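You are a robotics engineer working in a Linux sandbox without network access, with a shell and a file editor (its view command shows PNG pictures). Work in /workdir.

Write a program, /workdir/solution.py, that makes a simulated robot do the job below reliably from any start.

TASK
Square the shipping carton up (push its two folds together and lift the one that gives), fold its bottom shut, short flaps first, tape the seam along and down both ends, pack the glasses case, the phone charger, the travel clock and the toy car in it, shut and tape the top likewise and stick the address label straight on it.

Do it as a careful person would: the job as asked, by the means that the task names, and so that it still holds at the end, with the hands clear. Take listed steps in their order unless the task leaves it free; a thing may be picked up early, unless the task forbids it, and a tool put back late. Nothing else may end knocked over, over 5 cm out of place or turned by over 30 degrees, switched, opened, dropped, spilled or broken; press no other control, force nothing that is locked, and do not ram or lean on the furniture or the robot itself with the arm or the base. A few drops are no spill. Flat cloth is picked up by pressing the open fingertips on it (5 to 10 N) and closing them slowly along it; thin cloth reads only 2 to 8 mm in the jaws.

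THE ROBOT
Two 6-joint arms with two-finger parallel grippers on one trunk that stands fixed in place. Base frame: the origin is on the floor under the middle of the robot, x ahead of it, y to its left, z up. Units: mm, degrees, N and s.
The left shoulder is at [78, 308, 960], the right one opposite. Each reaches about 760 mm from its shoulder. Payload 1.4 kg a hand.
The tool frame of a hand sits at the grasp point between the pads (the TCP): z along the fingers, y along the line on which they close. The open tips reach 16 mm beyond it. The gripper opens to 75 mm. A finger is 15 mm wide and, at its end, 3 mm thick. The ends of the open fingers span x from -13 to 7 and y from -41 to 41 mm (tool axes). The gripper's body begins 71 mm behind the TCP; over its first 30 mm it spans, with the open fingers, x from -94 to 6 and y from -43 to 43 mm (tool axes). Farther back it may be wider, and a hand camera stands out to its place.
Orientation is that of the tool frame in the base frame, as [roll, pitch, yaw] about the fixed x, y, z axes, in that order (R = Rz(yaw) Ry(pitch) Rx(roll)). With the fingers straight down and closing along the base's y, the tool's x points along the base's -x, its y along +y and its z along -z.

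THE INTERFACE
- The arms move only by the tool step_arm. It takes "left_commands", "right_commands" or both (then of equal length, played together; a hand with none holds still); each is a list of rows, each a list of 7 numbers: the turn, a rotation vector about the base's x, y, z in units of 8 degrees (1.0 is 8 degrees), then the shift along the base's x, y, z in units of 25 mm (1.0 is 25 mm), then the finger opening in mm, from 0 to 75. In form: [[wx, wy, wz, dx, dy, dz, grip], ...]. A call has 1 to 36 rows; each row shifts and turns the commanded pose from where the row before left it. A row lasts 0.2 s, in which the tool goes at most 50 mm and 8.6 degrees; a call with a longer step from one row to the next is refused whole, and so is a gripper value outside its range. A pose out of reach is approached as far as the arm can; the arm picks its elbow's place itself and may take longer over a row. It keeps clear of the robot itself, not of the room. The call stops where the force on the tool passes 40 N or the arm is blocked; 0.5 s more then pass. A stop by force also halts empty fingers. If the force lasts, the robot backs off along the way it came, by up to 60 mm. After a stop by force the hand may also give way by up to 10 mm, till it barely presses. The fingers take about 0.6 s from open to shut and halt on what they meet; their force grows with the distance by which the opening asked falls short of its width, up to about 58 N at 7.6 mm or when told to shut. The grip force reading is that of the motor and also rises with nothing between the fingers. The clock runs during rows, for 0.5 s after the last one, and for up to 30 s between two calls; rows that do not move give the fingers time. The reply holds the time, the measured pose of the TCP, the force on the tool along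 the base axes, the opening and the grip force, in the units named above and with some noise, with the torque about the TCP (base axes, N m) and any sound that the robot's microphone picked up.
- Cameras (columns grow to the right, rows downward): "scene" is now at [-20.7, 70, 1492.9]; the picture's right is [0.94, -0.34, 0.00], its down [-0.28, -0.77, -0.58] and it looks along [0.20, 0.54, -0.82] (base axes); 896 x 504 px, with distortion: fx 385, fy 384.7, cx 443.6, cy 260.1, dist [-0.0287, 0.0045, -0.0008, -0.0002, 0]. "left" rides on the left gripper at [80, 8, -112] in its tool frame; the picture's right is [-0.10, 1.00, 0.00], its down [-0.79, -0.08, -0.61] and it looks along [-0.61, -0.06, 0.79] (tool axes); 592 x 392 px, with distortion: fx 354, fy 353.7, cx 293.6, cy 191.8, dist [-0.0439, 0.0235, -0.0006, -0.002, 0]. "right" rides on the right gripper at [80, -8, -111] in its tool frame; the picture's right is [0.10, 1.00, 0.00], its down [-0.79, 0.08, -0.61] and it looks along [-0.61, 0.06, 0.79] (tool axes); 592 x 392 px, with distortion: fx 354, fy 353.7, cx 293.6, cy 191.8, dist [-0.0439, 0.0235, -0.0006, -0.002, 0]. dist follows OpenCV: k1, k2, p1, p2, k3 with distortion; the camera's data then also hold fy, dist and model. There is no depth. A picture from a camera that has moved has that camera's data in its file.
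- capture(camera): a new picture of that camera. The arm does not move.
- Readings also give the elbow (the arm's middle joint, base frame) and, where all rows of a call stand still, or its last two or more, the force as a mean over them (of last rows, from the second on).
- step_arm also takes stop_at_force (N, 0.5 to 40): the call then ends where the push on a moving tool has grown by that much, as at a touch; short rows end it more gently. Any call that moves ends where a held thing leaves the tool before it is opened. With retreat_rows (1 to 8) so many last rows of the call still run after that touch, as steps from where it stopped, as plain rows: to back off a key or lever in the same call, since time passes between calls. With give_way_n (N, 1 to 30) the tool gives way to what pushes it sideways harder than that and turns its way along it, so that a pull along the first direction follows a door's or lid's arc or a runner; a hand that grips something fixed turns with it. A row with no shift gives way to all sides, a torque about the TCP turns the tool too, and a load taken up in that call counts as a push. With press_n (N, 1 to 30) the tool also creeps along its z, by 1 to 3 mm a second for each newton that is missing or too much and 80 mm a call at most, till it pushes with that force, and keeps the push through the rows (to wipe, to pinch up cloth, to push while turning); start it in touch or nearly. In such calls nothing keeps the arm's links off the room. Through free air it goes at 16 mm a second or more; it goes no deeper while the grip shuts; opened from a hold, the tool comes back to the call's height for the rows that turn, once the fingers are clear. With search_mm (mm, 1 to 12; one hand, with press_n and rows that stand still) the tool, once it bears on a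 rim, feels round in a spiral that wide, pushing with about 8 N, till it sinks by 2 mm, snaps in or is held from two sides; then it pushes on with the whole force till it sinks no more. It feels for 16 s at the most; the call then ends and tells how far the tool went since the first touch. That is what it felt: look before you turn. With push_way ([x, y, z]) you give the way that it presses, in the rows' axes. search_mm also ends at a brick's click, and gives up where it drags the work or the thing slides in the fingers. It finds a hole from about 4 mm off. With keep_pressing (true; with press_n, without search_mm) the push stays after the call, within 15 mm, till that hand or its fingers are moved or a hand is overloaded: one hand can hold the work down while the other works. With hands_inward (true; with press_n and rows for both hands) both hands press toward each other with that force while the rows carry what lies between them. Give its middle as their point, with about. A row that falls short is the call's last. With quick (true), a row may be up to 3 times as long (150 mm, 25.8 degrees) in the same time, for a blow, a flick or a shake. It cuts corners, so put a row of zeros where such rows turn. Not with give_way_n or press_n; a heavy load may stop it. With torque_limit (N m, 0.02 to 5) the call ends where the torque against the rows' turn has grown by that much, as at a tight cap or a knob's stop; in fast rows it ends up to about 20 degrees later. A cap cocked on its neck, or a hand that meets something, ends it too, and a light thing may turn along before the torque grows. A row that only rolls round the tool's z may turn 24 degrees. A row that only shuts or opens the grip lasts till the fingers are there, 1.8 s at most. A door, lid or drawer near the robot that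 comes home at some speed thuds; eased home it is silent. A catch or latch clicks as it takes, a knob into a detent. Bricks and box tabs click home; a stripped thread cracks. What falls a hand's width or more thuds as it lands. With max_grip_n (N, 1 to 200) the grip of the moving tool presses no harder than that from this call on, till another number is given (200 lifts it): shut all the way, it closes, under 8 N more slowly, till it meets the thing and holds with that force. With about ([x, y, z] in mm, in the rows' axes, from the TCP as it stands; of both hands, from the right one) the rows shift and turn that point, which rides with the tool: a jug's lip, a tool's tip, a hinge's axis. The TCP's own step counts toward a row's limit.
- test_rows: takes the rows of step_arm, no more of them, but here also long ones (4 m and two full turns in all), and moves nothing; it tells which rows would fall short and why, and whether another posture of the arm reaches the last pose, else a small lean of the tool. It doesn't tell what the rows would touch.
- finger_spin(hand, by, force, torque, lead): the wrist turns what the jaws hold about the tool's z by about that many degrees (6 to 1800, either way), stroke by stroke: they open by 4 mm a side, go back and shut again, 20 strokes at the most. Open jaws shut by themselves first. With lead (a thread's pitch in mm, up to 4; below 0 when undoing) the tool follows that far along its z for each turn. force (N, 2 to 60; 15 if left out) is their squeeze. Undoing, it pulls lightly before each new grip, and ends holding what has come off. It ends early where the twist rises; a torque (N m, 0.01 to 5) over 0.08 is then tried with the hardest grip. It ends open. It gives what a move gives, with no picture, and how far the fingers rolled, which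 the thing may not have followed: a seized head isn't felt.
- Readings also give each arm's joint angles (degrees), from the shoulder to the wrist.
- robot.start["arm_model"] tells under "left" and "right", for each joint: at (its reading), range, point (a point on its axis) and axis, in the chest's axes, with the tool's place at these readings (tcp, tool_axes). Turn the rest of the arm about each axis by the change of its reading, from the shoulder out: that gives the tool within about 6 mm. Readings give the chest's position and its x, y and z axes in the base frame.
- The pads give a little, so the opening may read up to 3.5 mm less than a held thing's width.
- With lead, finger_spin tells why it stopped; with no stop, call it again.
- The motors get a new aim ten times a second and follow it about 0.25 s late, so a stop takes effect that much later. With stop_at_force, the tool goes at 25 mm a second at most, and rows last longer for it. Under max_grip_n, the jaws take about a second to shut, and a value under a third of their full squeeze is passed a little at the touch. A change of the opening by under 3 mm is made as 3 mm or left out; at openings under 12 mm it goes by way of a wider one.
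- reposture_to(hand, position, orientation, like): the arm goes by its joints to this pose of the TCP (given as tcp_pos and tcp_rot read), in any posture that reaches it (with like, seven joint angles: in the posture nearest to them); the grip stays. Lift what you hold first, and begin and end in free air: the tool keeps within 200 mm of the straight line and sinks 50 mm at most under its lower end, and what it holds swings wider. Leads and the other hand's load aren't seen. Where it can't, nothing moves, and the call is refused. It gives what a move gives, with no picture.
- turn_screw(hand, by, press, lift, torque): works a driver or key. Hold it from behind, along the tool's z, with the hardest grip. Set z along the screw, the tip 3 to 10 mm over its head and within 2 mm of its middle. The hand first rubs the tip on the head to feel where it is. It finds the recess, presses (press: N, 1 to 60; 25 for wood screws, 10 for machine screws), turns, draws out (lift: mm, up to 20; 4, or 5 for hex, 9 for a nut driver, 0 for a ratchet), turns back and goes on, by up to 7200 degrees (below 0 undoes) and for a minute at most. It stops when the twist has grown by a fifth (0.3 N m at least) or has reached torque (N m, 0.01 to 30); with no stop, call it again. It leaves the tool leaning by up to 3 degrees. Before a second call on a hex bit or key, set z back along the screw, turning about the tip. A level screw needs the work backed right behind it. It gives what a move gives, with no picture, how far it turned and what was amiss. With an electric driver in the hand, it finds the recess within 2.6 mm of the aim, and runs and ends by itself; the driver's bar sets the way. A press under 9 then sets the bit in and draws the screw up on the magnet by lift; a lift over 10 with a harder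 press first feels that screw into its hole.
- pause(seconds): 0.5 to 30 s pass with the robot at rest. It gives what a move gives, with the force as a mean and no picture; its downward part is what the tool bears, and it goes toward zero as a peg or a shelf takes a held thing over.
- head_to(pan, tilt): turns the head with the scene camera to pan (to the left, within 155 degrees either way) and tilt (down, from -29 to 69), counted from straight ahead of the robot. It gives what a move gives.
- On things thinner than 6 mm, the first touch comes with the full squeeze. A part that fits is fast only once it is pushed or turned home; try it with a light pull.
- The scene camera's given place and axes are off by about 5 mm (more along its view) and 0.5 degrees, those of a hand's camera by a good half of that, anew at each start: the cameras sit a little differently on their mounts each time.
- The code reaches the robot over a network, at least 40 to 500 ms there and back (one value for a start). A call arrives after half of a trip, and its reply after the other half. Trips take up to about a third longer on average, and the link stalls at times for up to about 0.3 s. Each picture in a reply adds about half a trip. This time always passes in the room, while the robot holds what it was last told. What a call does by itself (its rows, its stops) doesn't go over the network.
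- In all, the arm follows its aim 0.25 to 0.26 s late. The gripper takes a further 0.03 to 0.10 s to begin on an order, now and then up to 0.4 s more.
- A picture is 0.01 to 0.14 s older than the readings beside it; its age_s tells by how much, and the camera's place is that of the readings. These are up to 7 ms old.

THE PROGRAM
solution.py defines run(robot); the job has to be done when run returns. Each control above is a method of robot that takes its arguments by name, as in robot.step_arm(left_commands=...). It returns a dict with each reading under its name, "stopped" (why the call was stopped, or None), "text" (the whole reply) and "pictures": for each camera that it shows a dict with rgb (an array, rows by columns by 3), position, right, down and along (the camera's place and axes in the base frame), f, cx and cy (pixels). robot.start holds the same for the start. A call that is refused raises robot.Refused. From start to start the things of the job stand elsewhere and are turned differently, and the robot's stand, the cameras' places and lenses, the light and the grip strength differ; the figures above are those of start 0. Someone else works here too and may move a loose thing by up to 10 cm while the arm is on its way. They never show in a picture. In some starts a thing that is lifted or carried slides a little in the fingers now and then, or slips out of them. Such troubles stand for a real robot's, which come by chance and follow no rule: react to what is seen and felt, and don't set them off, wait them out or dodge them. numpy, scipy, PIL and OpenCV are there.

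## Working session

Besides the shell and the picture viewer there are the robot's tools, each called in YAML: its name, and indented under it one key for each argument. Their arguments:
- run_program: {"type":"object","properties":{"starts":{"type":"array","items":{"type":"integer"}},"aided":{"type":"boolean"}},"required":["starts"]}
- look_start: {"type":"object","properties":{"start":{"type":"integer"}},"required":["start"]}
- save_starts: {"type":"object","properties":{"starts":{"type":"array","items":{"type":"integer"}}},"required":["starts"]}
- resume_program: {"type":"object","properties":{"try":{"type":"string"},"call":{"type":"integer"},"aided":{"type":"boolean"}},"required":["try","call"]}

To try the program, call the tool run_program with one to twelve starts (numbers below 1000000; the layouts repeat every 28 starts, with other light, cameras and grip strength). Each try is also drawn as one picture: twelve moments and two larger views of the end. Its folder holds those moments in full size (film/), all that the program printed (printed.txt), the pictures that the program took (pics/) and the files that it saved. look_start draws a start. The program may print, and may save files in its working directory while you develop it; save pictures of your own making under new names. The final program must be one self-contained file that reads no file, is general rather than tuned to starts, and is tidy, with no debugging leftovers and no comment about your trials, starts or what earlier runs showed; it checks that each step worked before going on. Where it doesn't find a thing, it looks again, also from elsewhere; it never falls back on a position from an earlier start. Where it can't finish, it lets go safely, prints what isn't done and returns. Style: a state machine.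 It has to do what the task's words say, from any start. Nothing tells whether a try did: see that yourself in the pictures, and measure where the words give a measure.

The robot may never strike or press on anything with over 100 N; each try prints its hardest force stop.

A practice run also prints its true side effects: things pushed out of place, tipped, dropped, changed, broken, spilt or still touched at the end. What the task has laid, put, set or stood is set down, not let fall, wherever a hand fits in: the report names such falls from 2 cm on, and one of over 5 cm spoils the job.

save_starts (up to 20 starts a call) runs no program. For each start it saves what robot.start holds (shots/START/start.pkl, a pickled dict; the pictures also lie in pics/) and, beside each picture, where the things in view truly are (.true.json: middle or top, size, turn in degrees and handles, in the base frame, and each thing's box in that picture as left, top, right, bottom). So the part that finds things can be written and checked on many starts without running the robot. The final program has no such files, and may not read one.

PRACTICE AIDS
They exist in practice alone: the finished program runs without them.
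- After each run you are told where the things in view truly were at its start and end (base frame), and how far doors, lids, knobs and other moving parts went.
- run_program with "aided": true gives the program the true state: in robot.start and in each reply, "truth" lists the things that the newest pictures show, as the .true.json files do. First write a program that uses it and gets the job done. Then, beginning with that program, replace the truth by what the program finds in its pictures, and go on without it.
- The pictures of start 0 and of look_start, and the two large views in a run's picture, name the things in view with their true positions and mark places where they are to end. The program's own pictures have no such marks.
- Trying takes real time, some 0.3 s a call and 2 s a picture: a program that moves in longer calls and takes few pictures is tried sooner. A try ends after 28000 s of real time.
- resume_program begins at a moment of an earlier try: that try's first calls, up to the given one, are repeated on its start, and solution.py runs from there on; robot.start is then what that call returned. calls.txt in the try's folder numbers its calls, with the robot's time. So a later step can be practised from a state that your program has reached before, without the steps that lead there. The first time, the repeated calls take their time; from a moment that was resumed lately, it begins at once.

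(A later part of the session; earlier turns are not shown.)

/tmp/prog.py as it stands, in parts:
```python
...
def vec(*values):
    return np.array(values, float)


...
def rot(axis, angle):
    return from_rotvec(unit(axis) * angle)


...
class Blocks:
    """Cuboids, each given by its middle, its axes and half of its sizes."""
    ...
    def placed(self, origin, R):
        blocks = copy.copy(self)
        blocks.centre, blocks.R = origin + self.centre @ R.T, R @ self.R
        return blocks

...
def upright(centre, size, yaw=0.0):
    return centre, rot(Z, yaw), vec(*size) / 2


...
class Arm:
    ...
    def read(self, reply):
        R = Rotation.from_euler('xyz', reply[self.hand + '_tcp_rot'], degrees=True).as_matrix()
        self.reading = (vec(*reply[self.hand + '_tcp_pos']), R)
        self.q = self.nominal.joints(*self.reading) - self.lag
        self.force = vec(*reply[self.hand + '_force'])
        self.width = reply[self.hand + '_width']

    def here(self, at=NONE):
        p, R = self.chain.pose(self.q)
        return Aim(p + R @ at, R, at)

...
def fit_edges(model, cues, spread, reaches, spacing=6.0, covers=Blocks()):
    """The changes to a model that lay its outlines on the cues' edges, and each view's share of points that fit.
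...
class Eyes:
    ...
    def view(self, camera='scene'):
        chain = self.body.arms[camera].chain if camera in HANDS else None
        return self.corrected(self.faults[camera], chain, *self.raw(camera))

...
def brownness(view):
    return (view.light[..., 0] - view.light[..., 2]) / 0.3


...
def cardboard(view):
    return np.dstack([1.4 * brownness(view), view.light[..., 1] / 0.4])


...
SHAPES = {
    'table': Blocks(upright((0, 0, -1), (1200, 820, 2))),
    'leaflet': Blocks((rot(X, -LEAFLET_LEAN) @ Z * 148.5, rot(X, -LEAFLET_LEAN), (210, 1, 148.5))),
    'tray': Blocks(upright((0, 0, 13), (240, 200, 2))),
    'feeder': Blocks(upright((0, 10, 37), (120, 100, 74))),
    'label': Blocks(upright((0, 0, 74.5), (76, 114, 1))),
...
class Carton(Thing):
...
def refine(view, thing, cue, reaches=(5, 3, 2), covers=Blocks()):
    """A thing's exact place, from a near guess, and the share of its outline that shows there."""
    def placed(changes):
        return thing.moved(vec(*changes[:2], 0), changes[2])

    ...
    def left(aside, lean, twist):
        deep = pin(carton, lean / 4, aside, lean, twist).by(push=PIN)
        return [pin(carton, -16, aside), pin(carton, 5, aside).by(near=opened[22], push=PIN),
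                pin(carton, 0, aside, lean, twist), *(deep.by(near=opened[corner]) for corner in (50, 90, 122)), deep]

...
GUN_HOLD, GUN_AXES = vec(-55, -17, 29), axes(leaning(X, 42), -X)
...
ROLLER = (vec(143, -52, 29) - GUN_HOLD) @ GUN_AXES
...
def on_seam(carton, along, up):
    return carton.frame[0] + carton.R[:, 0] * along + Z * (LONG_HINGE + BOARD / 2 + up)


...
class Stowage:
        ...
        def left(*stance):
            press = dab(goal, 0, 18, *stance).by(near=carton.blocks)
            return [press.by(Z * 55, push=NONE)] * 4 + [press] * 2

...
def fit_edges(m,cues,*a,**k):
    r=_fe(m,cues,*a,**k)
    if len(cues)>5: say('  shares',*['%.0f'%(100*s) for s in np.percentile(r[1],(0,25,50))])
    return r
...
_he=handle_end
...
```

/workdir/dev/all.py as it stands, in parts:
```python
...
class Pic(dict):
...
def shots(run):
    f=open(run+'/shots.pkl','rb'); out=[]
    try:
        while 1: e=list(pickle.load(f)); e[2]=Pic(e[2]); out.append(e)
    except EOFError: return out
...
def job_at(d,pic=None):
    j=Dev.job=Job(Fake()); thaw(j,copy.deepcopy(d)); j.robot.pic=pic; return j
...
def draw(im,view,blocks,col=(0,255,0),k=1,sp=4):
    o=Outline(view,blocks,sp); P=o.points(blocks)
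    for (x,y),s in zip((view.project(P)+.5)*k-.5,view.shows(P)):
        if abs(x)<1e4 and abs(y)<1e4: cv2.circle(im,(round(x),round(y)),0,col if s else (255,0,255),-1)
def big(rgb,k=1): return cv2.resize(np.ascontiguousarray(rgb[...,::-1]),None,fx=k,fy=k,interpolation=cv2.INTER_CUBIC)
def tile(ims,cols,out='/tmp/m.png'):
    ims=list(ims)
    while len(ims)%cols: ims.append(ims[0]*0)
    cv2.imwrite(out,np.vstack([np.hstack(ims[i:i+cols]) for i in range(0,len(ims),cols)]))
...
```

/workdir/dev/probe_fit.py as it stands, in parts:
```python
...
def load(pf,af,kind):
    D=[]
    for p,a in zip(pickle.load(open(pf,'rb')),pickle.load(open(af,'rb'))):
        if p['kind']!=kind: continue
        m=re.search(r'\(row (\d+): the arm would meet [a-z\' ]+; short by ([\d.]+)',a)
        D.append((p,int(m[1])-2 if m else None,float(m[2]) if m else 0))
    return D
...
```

```bash
cd /workdir && cat > /tmp/a.py <<'E'
exec(open('/workdir/dev/all.py').read())
ims=[]
for r in ('100_start81','100_start89','095_start70'):
    S=[e for e in shots('/workdir/runs/'+r) if e[6]=='tape' and e[1]=='left' and e[5][-3:]==['tape','view','raw'] or (e[6]=='tape' and e[1]=='left' and 'take_gun' not in e[5] and 'check_tape' not in e[5])]
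    print(r,[e[0] for e in S])
    for e in S[:2]:
        im=big(e[2]['rgb']); j=job_at(e[3],e[2]); v=j.eyes.view('left'); draw(im,v,j.things['carton'].blocks); ims.append(im)
tile(ims,2)
E
python3 /tmp/a.py
```

```text
100_start81 [212, 267, 327, 385, 452, 523, 575, 637, 684, 999, 1050, 1116, 1166, 1233, 1283, 1346, 1392]
100_start89 [179, 237, 539, 585, 647]
095_start70 [201, 332, 387, 432]
```

View /tmp/m.png

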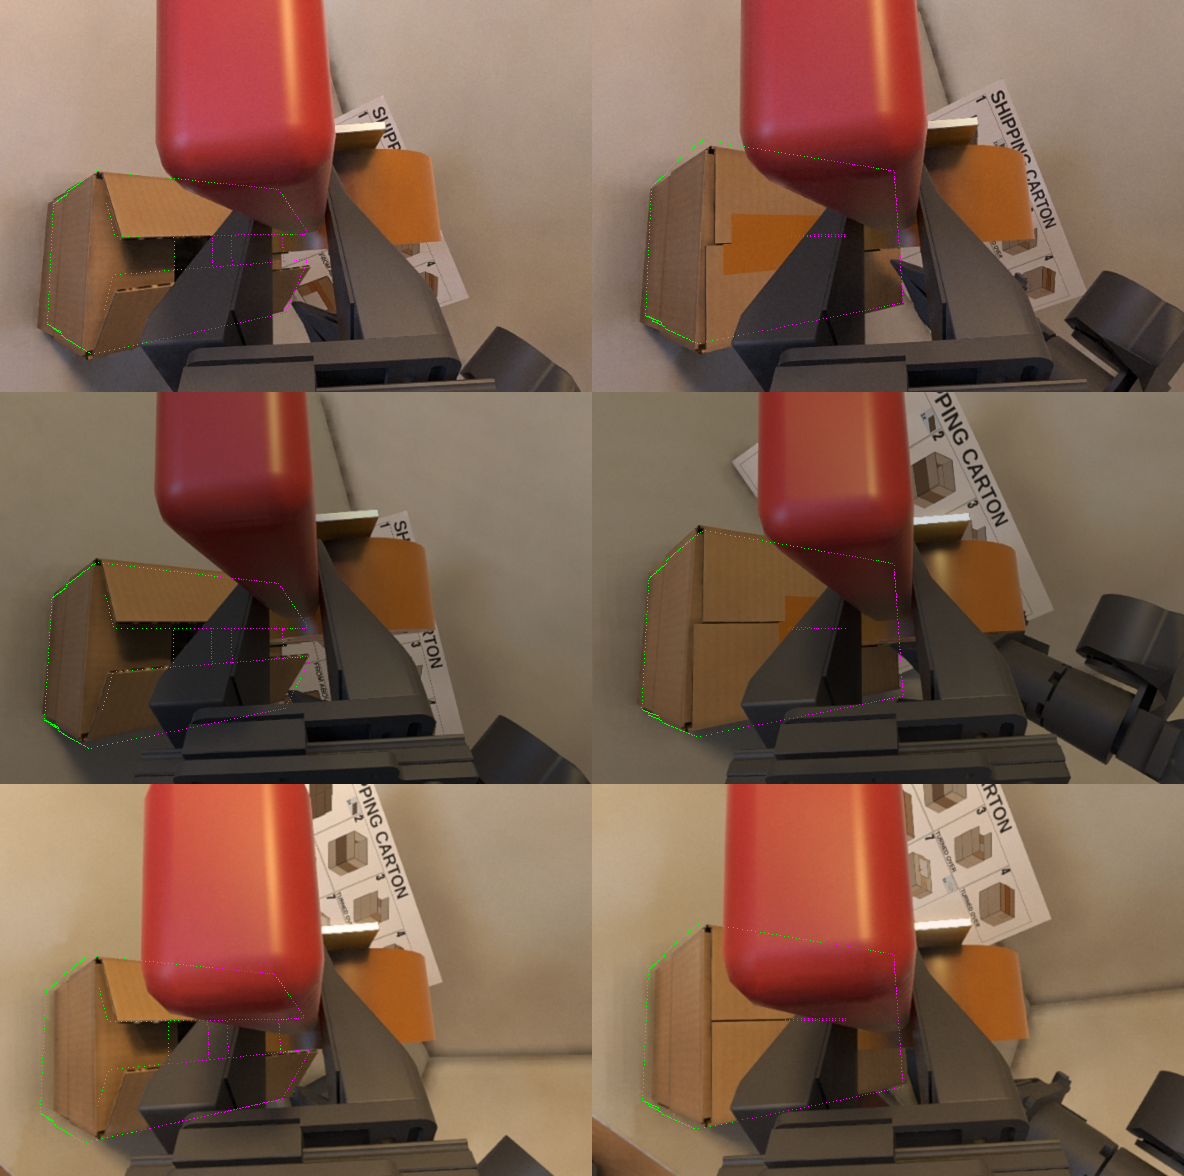

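```bash
cd /workdir && cat > dev/lat2.py <<'E'
exec(open('/workdir/dev/all.py').read())
D=[]
for run in sorted(sum((glob.glob('runs/%s_start*'%r) for r in sys.argv[1:]),[])):
    txt=open(run+'/log.txt').read(); S=None
    for seg in txt.split('== ')[1:]:
        if not seg.startswith('tape'): continue
        L=[l for l in seg.split('\n') if re.match(r'\d+ tape',l) and 'R[' in l]
        if len(L)<4: continue
        R=np.array([list(map(int,re.findall(r'R\[([^\]]*)\]',l)[0].split())) for l in L]); n0=int(L[0].split()[0])
        S=S or shots(run); e,e0=[e for e in S if e[1]=='left' and e[0]<n0][:-3:-1]
        miss=[vec(*map(int,l.split()[3].split(','))) for l in L]
        D.append((run[5:],e[0],R,miss,dict(e[2]),e[3],dict(e0[2]),e0[3],'SETBACK' in seg))
pickle.dump(D,open('/tmp/lat.pkl','wb')); print(len(D))
E
python3 dev/lat2.py 094 095 100
```

```text
140
```

```bash
cd /workdir && cat > dev/lat3.py <<'E'
exec(open('/workdir/dev/all.py').read())
D=[d for d in pickle.load(open('/tmp/lat.pkl','rb')) if d[0][:3]!='094']
ROLL=Blocks(*(upright((35, 8, 29), (108, 21.5, 50), yaw) for yaw in np.arange(0, 180, 22.5)))
ims=[];F=[]
for name,n,R,miss,pic,st,pic0,st0,bad in D:
    v0=job_at(st0,Pic(pic0)).eyes.view('left'); seat=_he(v0)
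    j=job_at(st,Pic(pic)); v=j.eyes.view('left'); he=_he(v); c=j.things['carton']; here=j.body.left.here()
    Rg=here.R@rot(Y,he-seat)@GUN_AXES.T; og=here.tcp-Rg@GUN_HOLD
    G=SHAPES['gun'].placed(og,Rg)
    c2,sh=refine(v,c,cardboard(v),(14,8,5,3),G)
    d=(on_seam(c2,-110,0)-on_seam(c,-110,0))@c.R
    cam=(v.p-og)@Rg
    true=[R[k][1]-miss[k]@c.R[:,1] for k in range(4)]
    F.append((seat,he,d[1],d[0],sh,np.mean(true[2:]),np.mean(R[2:4,1])))
    print(name,n,'seat %.1f droop %.1f'%(seat,he-seat),'carton',d[:2],'%.1f %.2f'%(c2.yaw-c.yaw,sh),'true',np.round(true),R[2:4,1],'X'*bad)
    if len(ims)<6 and name[-2:] in('81','89','70','68','77','80') and name not in [i[0] for i in ims]:
        im=big(Pic(pic)['rgb']); draw(im,v,c2.blocks); draw(im,v,G,(255,255,0),sp=2); ims.append((name,im))
tile([i[1] for i in ims],2); F=np.array(F); np.save('/tmp/F.npy',F)
for cols in ([],[2],[0,1],[0,1,2]):
    A=np.c_[F[:,cols],np.ones(len(F))]; w=np.linalg.lstsq(A,F[:,-2],rcond=None)[0]; print(cols,w.round(2).tolist(),np.std(A@w-F[:,-2]))
E
python3 dev/lat3.py | awk '{k=$1} c[k]++<3 || /^\[/' | cut -c1-150
```

```text
095_start65 244 seat 8.7 droop 0.2 carton [10.7 -0.6] 1.9 0.85 true [19. 14.  2. -2.] [-4 -4] 
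095_start65 298 seat 8.6 droop 0.1 carton [ 9.6 -0.3] 1.8 0.87 true [ 2. -6. -1. -2.] [-7 -4] 
095_start65 575 seat 8.5 droop 0.2 carton [ 7.  -0.3] -2.0 0.75 true [22. 16.  9.  5.] [6 2] 
095_start67 208 seat 7.9 droop 0.0 carton [10.5  1.7] -1.5 0.64 true [14. 12.  3.  7.] [-1  5] 
095_start67 293 seat 7.9 droop 0.0 carton [8.9 1.9] -2.8 0.68 true [ 9. -4.  2. -3.] [-7 -8] 
095_start67 581 seat 7.4 droop 0.1 carton [ 4.6 -0.7] -1.0 0.59 true [20. 17. 11.  4.] [7 3] 
095_start68 263 seat 5.6 droop 1.6 carton [7.  6.5] -0.4 0.69 true [21. 16. -2. -3.] [-3 -4] 
095_start68 325 seat 6.0 droop 0.1 carton [4.7 0.3] -0.8 0.85 true [  5.  -8. -11.  -2.] [-16  -4] 
095_start68 615 seat 7.0 droop 0.2 carton [0.5 4.6] -1.8 0.50 true [ 10.  14.  -8. -11.] [ -9 -12] 
095_start70 201 seat 9.5 droop 0.2 carton [10.1 -1.1] 2.5 0.80 true [13.  9. -9. -6.] [-11  -7] 
095_start70 332 seat 9.0 droop 0.2 carton [ 7.6 -0.4] 0.8 0.81 true [  0.  -9. -15.  -8.] [-17  -9] X
095_start70 387 seat 9.3 droop 0.2 carton [ 7.2 -1.3] 0.5 0.89 true [  4.  -4. -14.  -4.] [-16  -6] X
095_start71 231 seat 3.9 droop 0.2 carton [6.  6.8] -1.0 0.52 true [20. 12. -1.  3.] [-2  1] 
095_start71 287 seat 4.1 droop 0.0 carton [ 4.9 -0.1] -1.2 0.85 true [ 4. -2.  3.  7.] [2 9] 
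095_start71 524 seat 4.4 droop -0.1 carton [4.9 3.9] 3.5 0.71 true [20. 15.  2. -5.] [ 5 -4] 
095_start73 206 seat 6.1 droop -0.0 carton [0.2 7.6] -1.4 0.60 true [12. 14.  3.  5.] [7 6] 
095_start73 267 seat 6.2 droop 0.1 carton [2.7 0.4] 0.4 0.80 true [ 8.  3.  7. -2.] [-1 -6] X
095_start73 320 seat 6.1 droop -0.0 carton [2.  0.5] 0.6 0.78 true [ 7. -2.  5. -4.] [-1 -6] 
095_start74 206 seat 6.1 droop 1.9 carton [6.3 1.2] -2.7 0.75 true [27. 19.  7.  7.] [3 4] 
095_start74 266 seat 5.5 droop 3.3 carton [ 5.5 -3.5] -2.0 0.77 true [24.  7. 12.  8.] [10  7] 
095_start74 561 seat 4.9 droop -0.1 carton [ 4.3 -0.4] 2.9 0.71 true [27. 22. 14.  7.] [10  5] 
095_start75 202 seat 6.6 droop 0.0 carton [6.5 4.7] -0.2 0.61 true [14. 10.  1.  0.] [-1 -3] 
095_start75 262 seat 7.0 droop 0.1 carton [9.6 2.4] -1.8 0.90 true [ 8. -7. -2. -6.] [-7 -5] 
095_start75 614 seat 6.8 droop 0.0 carton [3.5 4.3] 0.8 0.55 true [15. 13. -0. -3.] [ 3 -4] 
095_start76 245 seat 7.0 droop 0.1 carton [5.7 9.3] -3.4 0.57 true [13. 13.  6. -3.] [ 2 -5] 
095_start76 306 seat 7.9 droop 2.6 carton [0.4 0.4] -1.4 0.31 true [17.  0.  6. -6.] [ 3 -8] 
095_start76 606 seat 7.2 droop 0.1 carton [6. 6.] 0.8 0.50 true [14. 17.  7. -1.] [10 -2] 
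100_start77 227 seat 6.4 droop -0.1 carton [5.8 3.5] 1.5 0.70 true [12. 10.  4.  2.] [6 1] 
100_start77 297 seat 5.8 droop 0.0 carton [4.1 4.3] 2.0 0.87 true [10.  2.  9.  5.] [9 7] 
100_start77 583 seat 6.5 droop 0.0 carton [3.2 2.5] -0.7 0.84 true [20. 18.  4.  5.] [8 5] 
100_start79 283 seat 4.5 droop 1.9 carton [2.8 1.2] 1.0 0.64 true [30. 22.  2.  6.] [3 5] 
100_start79 347 seat 4.4 droop -0.1 carton [ 0.7 -2.5] -0.2 0.95 true [10.  6. -1.  3.] [1 2] 
100_start79 605 seat 2.5 droop 1.7 carton [-1.1 -0.9] 0.9 0.84 true [28. 22.  6.  4.] [6 4] X
100_start80 229 seat 7.1 droop 0.1 carton [5.7 5.2] -1.9 0.63 true [17.  5. -6. -1.] [-6 -2] 
100_start80 304 seat 7.0 droop 0.1 carton [8.  1.7] -1.8 0.84 true [ 3. -3.  3.  7.] [3 7] 
100_start80 583 seat 7.4 droop 3.7 carton [3.4 1. ] 1.3 0.57 true [37. 18.  4.  3.] [0 1] 
100_start81 212 seat 7.8 droop -0.1 carton [-7.7 -0.4] -1.7 0.60 true [16. 20. 15. 17.] [ 8 19] X
100_start81 267 seat 7.5 droop -0.1 carton [-2.9 -4.5] -1.7 0.71 true [16. 15. 24. 25.] [19 26] X
100_start81 327 seat 7.9 droop 0.1 carton [-2.5 -8.9] 0.9 0.66 true [17. 12. 25. 23.] [26 25] X
100_start82 251 seat 7.5 droop -0.1 carton [5.6 7.1] -0.6 0.66 true [11. 13.  1.  6.] [-1  8] 
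100_start82 315 seat 7.0 droop 0.0 carton [3.3 4.8] -1.7 0.89 true [-0. -3.  4.  7.] [-1  7] X
100_start82 366 seat 7.2 droop 0.1 carton [1.7 5.7] -2.2 0.88 true [ 5. -1.  5.  4.] [0 5] 
100_start83 194 seat 5.4 droop -0.1 carton [5.3 5.4] -2.0 0.78 true [16. 10. -3.  1.] [-5  2] 
100_start83 259 seat 5.0 droop 0.2 carton [7.  4.4] -2.1 0.87 true [ 2. -2.  6.  2.] [5 5] 
100_start83 506 seat 5.6 droop 0.1 carton [3.5 1.2] 3.9 0.75 true [18. 16.  1. -4.] [ 0 -5] 
100_start85 241 seat 6.2 droop 0.2 carton [3.2 3.4] -1.9 0.38 true [19. 20.  5.  5.] [5 5] 
100_start85 356 seat 7.1 droop 0.0 carton [-0.9  0.6] -2.1 0.87 true [ 2. -2.  1.  6.] [0 4] 
100_start85 605 seat 6.0 droop 0.0 carton [3.2 1.8] 2.4 0.42 true [17. 17.  5.  2.] [7 0] 
100_start86 213 seat 5.7 droop -0.1 carton [-2.3  4.7] -4.5 0.46 true [19. 14.  7.  1.] [7 1] 
100_start86 277 seat 5.3 droop -0.1 carton [3.2 2.5] 1.2 0.88 true [14. -1.  5.  2.] [3 2] 
100_start86 605 seat 5.9 droop -0.0 carton [3.7 1.6] -1.1 0.63 true [17. 15.  3.  3.] [2 0] 
100_start87 200 seat 6.2 droop 0.1 carton [10.2 -0.7] 1.0 0.82 true [14. 12. -0.  5.] [2 6] 
100_start87 265 seat 6.4 droop 0.1 carton [ 8.8 -3.1] 1.0 0.84 true [ 3. -3.  1.  1.] [2 2] 
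100_start87 519 seat 6.2 droop 0.0 carton [ 5.8 -0.8] 0.0 0.84 true [14. 12. -7. -7.] [-4 -8] 
100_start88 229 seat 7.8 droop -0.1 carton [6.5 4.8] -0.7 0.77 true [16. 11.  2. -0.] [ 4 -2] 
100_start88 573 seat 7.4 droop -0.1 carton [6.5 2.5] 1.3 0.73 true [18. 13.  3.  1.] [ 2 -1] 
100_start88 630 seat 7.1 droop 0.4 carton [4.4 1.6] 1.0 0.77 true [10.  2.  9.  4.] [ 8 -1] 
100_start89 179 seat 5.8 droop -0.1 carton [-0.3  6. ] -1.4 0.76 true [15. 12. 10. 13.] [ 9 12] 
100_start89 237 seat 6.5 droop 0.0 carton [-3.1  4.6] -1.2 0.89 true [5. 1. 9. 9.] [ 9 11] 
100_start89 539 seat 6.3 droop 0.0 carton [1.4 3.7] 3.4 0.69 true [18. 18. 15. 13.] [16 11] X
[] [4.06] 8.124693040907186
[2] [-1.07, 5.54] 7.330762064956494
[0, 1] [0.76, -0.3, 1.06] 8.098216308321824
[0, 1, 2] [0.76, -0.86, -1.09, 6.44] 7.307878975088284
```

View /tmp/m.png

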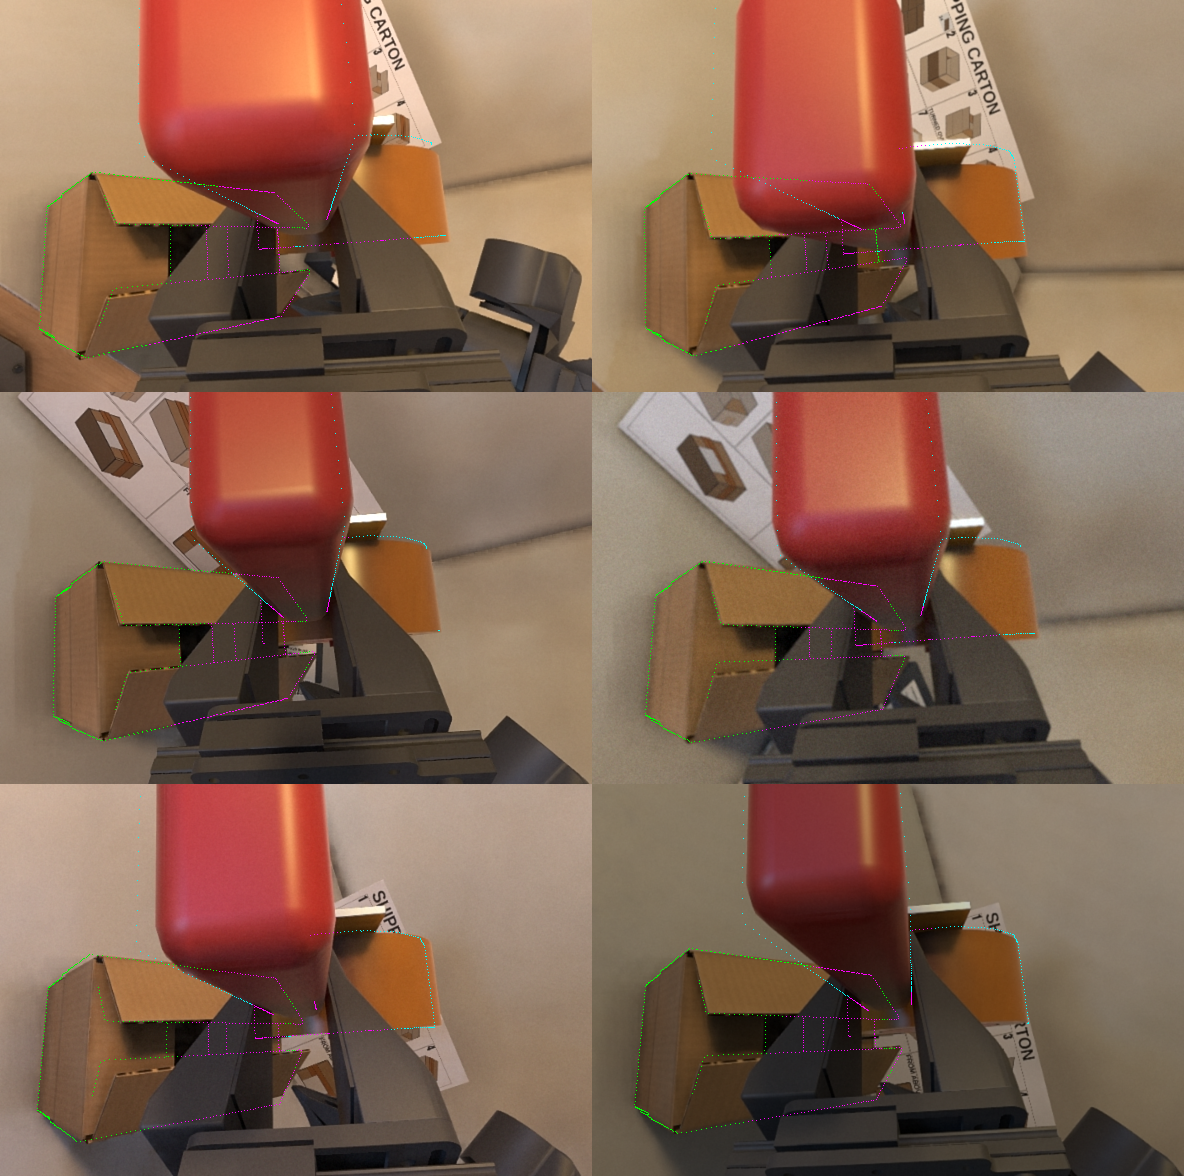

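```bash
cd /workdir && cat > dev/lat3.py <<'E'
exec(open('/workdir/dev/all.py').read())
D=[d for d in pickle.load(open('/tmp/lat.pkl','rb')) if d[0][:3]!='094']
ROLL=Blocks(*(upright((35, 8, 29), (108, 21.5, 50), yaw) for yaw in np.arange(0, 180, 22.5)))
ims=[];F=[]
for name,n,R,miss,pic,st,pic0,st0,bad in D:
    v0=job_at(st0,Pic(pic0)).eyes.view('left'); seat=_he(v0)
    j=job_at(st,Pic(pic)); v=j.eyes.view('left'); he=_he(v); c=j.things['carton']; here=j.body.left.here()
    Rg=here.R@GUN_AXES.T; og=here.tcp-Rg@GUN_HOLD
    G=SHAPES['gun'].placed(og,Rg)
    ch,(sr,)=fit_edges(lambda x:[(v,ROLL.placed(og+Rg@x,Rg))],[brownness(v)],vec(3,3,10),(20,12,6,3),2)
    c2,sh=refine(v,c,cardboard(v),(14,8,5,3),G)
    d=(on_seam(c2,-110,0)-on_seam(c,-110,0))@c.R
    sway=5+(0,0,6,-6)[j.in_a_row%4]
    true=[R[k][1]-miss[k]@c.R[:,1]-sway for k in range(4)]
    droop=he-seat; dl=(here.R@(rot(Y,droop)@ROLLER-ROLLER))@c.R[:,1]
    F.append((seat,droop,d[1],d[0],-ch[2],ch[0],ch[1],c2.yaw-c.yaw,sway,np.mean(true[2:])+dl,np.mean(R[2:4,1])))
    print(name,n,'seat %.1f droop %.1f %.1f'%(seat,droop,dl),'carton %.1f'%d[1],'%.2f'%sh,'roll',ch,'%.2f'%sr,'true %.1f'%F[-1][-2],'X'*bad)
    if len(ims)<6 and name[-2:] in('81','89','70','68','77','80') and name not in [i[0] for i in ims]:
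        im=big(Pic(pic)['rgb']); draw(im,v,ROLL.placed(og+Rg@ch,Rg),(255,255,0),sp=2); ims.append((name,im[100:300,280:500]))
tile([i[1] for i in ims],3); F=np.array(F); np.save('/tmp/F.npy',F)
for cols in ([],[2],[4],[2,4],[0,1,2,4],[0,1,2,3,4,5,6,7]):
    A=np.c_[F[:,cols],np.ones(len(F))]; w=np.linalg.lstsq(A,F[:,-2],rcond=None)[0]; print(cols,w.round(2).tolist(),np.std(A@w-F[:,-2]),abs(A@w-F[:,-2]).max())
E
python3 dev/lat3.py | awk '{k=$1} c[k]++<1 || /^\[/' | cut -c1-150
```

```text
095_start65 244 seat 8.7 droop 0.2 0.8 carton -0.6 0.85 roll [7.8 3.1 5.7] 0.76 true -4.1 
095_start67 208 seat 7.9 droop 0.0 0.2 carton 1.7 0.64 roll [6.  2.5 5.9] 0.57 true 0.2 
095_start68 263 seat 5.6 droop 1.6 5.5 carton 6.5 0.69 roll [7.  3.8 1.8] 0.74 true -1.7 
095_start70 201 seat 9.5 droop 0.2 0.6 carton -1.1 0.80 roll [9.6 2.8 8.3] 0.88 true -12.0 
095_start71 231 seat 3.9 droop 0.2 0.6 carton 6.8 0.52 roll [ 5.1  2.  -0. ] 0.60 true -3.5 
095_start73 206 seat 6.1 droop -0.0 -0.0 carton 7.6 0.60 roll [ 5.2  2.4 -0.2] 0.55 true -1.3 
095_start74 206 seat 6.1 droop 1.9 6.6 carton 1.2 0.72 roll [7.8 4.  0.5] 0.32 true 8.4 
095_start75 202 seat 6.6 droop 0.0 0.1 carton 4.7 0.61 roll [9.5 0.5 2.5] 0.77 true -4.2 
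095_start76 245 seat 7.0 droop 0.1 0.4 carton 9.2 0.56 roll [11.6  5.5 -0.8] 0.59 true -2.9 
100_start77 227 seat 6.4 droop -0.1 -0.2 carton 3.5 0.70 roll [4.8 2.4 1.1] 0.66 true -2.0 
100_start79 283 seat 4.5 droop 1.9 6.6 carton 1.2 0.63 roll [-0.5  2.5  2. ] 0.57 true 5.4 
100_start80 229 seat 7.1 droop 0.1 0.4 carton 5.1 0.60 roll [5.7 2.7 2.6] 0.77 true -8.0 
100_start81 212 seat 7.8 droop -0.1 -0.3 carton -0.4 0.61 roll [ 6.9  5.8 -0.6] 0.86 true 10.6 X
100_start82 251 seat 7.5 droop -0.1 -0.4 carton 7.1 0.66 roll [9.9 0.8 2.9] 0.90 true -1.6 
100_start83 194 seat 5.4 droop -0.1 -0.3 carton 5.4 0.80 roll [5.3 4.3 1.3] 0.69 true -6.3 
100_start85 241 seat 6.2 droop 0.2 0.7 carton 3.4 0.38 roll [8.  2.8 2.1] 0.71 true 0.8 
100_start86 213 seat 5.7 droop -0.1 -0.3 carton 4.7 0.46 roll [6.  2.2 3.1] 0.78 true -1.3 
100_start87 200 seat 6.2 droop 0.1 0.4 carton -0.7 0.82 roll [7.2 3.4 5. ] 0.71 true -2.3 
100_start88 229 seat 7.8 droop -0.1 -0.4 carton 4.8 0.77 roll [6.2 2.7 5.4] 0.88 true -4.8 
100_start89 179 seat 5.8 droop -0.1 -0.4 carton 6.1 0.76 roll [3.7 0.3 0.5] 0.79 true 6.0 
[] [-0.16] 8.183588220292926 19.883087370570408
[2] [-1.05, 1.23] 7.382081619126003 21.751848056888907
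[4] [2.11, 3.94] 6.2274403896112505 16.960974165301224
[2, 4] [-0.96, 2.04, 5.05] 5.332517458686008 14.492647649063398
[0, 1, 2, 4] [0.96, 1.08, -0.85, 2.12, -1.55] 5.175205753353665 17.066678140063605
[0, 1, 2, 3, 4, 5, 6, 7] [1.33, 1.34, -0.63, -0.16, 1.96, -0.44, 0.46, -0.93, -2.44] 4.595897419852653 13.684279018670631
```

View /tmp/m.png

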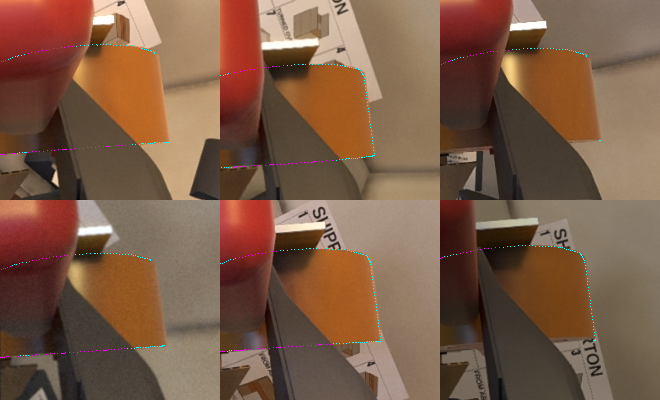

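```bash
cd /workdir && cat > /tmp/a.py <<'E'
import pickle,numpy as np
exec(open('/workdir/dev/all.py').read())
D=[d for d in pickle.load(open('/tmp/lat.pkl','rb')) if d[0][:3]!='094']; F=np.load('/tmp/F.npy')
pred=-F[:,2]+2.2*F[:,4]+5; last=''
for d,f,p in zip(D,F,pred):
    if d[0]!=last: print('\n'+d[0][-2:],end=' '); last=d[0]
    print('%.0f>%.0f(c%.0f r%.0f)'%(f[-2],f[-2]-p,f[2],f[4]),end=' ')
e=[e for e in shots('/workdir/runs/100_start81') if e[0]==212][0]
print([t for t in e[4] if 'gun' in t['name'] or t['name']=='shipping carton'])
E
python3 /tmp/a.py
```

```text
65 -4>3(c-1 r-6) -7>-2(c-0 r-5) 2>9(c-0 r-5) 4>7(c-1 r-4) 
67 0>10(c2 r-6) -6>-1(c2 r-4) 3>3(c-1 r-3) -1>4(c-2 r-6) 
68 -2>4(c7 r-2) -11>-7(c0 r-4) -14>-7(c5 r-3) -20>-14(c3 r-4) -16>-12(c2 r-3) 
70 -12>0(c-1 r-8) -16>-6(c-0 r-7) -19>-10(c-1 r-7) -15>-5(c-1 r-7) 
71 -4>-2(c7 r0) 0>-3(c-0 r-1) -7>-8(c4 r-0) -13>-14(c4 r0) 
73 -1>1(c8 r0) -2>-5(c0 r-1) -4>-6(c1 r-1) -3>-1(c5 r-1) -8>-6(c4 r-1) -12>-11(c2 r-2) 
74 8>6(c1 r-0) 16>7(c-4 r0) 5>1(c-0 r-1) 7>3(c1 r0) 
75 -4>1(c5 r-3) -9>-2(c2 r-4) -6>1(c4 r-4) -2>5(c2 r-4) 
76 -3>-0(c9 r1) 4>-14(c-6 r4) -2>-5(c6 r2) -6>-3(c5 r-1) -3>-3(c5 r-0) 
77 -2>-1(c4 r-1) 2>2(c4 r-0) -1>-2(c2 r-1) 0>1(c0 r-3) 
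79 5>6(c1 r-2) -4>-6(c-2 r-2) 6>-3(c-1 r1) -3>-11(c-3 r-0) 3>-1(c-4 r-2) 
80 -8>-2(c5 r-3) 0>3(c2 r-3) 11>6(c1 r0) -3>0(c1 r-3) 
81 11>4(c-0 r1) 19>8(c-5 r1) 14>-2(c-9 r1) 13>5(c-2 r1) 9>3(c-1 r-0) 9>1(c0 r2) 12>5(c-2 r0) 13>2(c-5 r0) 13>5(c-5 r-1) 8>3(c-0 r-0) 8>-2(c-3 r1) 9>1(c-0 r1) 8>3(c1 r1) 14>2(c-3 r2) 16>-2(c-4 r4) 11>1(c-3 r1) 11>3(c-3 r0) 
82 -2>7(c7 r-3) 0>2(c5 r-1) -1>3(c6 r-2) 3>4(c4 r-1) -7>1(c6 r-3) 
83 -6>-3(c5 r-1) -1>3(c4 r-2) -6>-7(c1 r-1) -7>-2(c3 r-4) 
85 1>4(c3 r-2) -1>4(c1 r-4) -2>-1(c2 r-2) -8>1(c5 r-4) 
86 -1>5(c5 r-3) -2>2(c2 r-3) -2>5(c2 r-5) 2>4(c1 r-3) 
87 -2>3(c-1 r-5) -4>5(c-3 r-8) -12>-3(c-1 r-7) -4>4(c0 r-6) 
88 -5>7(c5 r-5) -3>6(c3 r-5) 3>8(c2 r-4) 
89 6>8(c6 r-1) 4>4(c5 r-0) 9>9(c4 r-0) 7>7(c3 r-1) -0>-1(c5 r0) [{'name': 'shipping carton', 'centre': [462.0, 38.0, 866.0], 'size': [220.0, 101.0, 4.0], 'yaw': -30.0, 'tilt': 90, 'foot_top_z': [816.0, 917.0]}, {'name': 'red tape gun', 'centre': [466.0, 152.0, 1134.0], 'size': [307.0, 125.0, 58.0], 'yaw': -31.0, 'tilt': 90, 'foot_top_z': [987.0, 1281.0], 'handles': [[395.0, 194.0, 1181.0]]}]
```

```bash
cd /workdir && cat > /tmp/a.py <<'E'
import pickle,numpy as np
exec(open('/workdir/dev/all.py').read())
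D=[d for d in pickle.load(open('/tmp/lat.pkl','rb')) if d[0][:3]!='094']; F=np.load('/tmp/F.npy')
al=np.array([d[2][2][0]-d[3][2]@d[5]['job']['things']['carton'].R[:,0]+134 for d in D]); up=np.array([d[2][2][2]-d[3][2][2]+23 for d in D])
print('miss mean',np.mean([np.mean([d[3][k]@d[5]['job']['things']['carton'].R[:,1] for k in (2,3)]) for d in D]))
for y in (al,up):
  print(y.min(),y.max())
  for cols in ([],[3],[3,5,6],[0,3,5,6]):
    A=np.c_[F[:,cols],np.ones(len(F))]; w=np.linalg.lstsq(A,y,rcond=None)[0]; print(cols,w.round(2).tolist(),np.std(A@w-y),abs(A@w-y).max())
print(F[:,3].mean(),F[:,3].std(),F[:,3].min(),F[:,3].max())
E
python3 /tmp/a.py
```

```text
miss mean -0.9907323305787108
-14.590911317160646 15.821643213175093
[] [-0.02] 6.088707392767909 15.844958315283652
[3] [-0.04, 0.12] 6.087025232851713 15.827389629787557
[3, 5, 6] [-0.31, 0.85, -1.1, -1.06] 5.141939131762027 13.613822637856666
[0, 3, 5, 6] [0.07, -0.32, 0.83, -1.13, -1.37] 5.1414278951869345 13.520747398198457
-15.0 6.0
[] [-2.07] 5.499775064734673 12.929292929292929
[3] [-0.28, -1.13] 5.417160545401598 13.53996102134611
[3, 5, 6] [-0.08, -0.38, 1.25, -2.92] 4.886132838190966 12.742795859534905
[0, 3, 5, 6] [0.18, -0.09, -0.42, 1.18, -3.68] 4.88286761149309 12.83836569006941
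3.3675393663897037 3.393559157481955 -7.721511615281091 10.73005844840136
```

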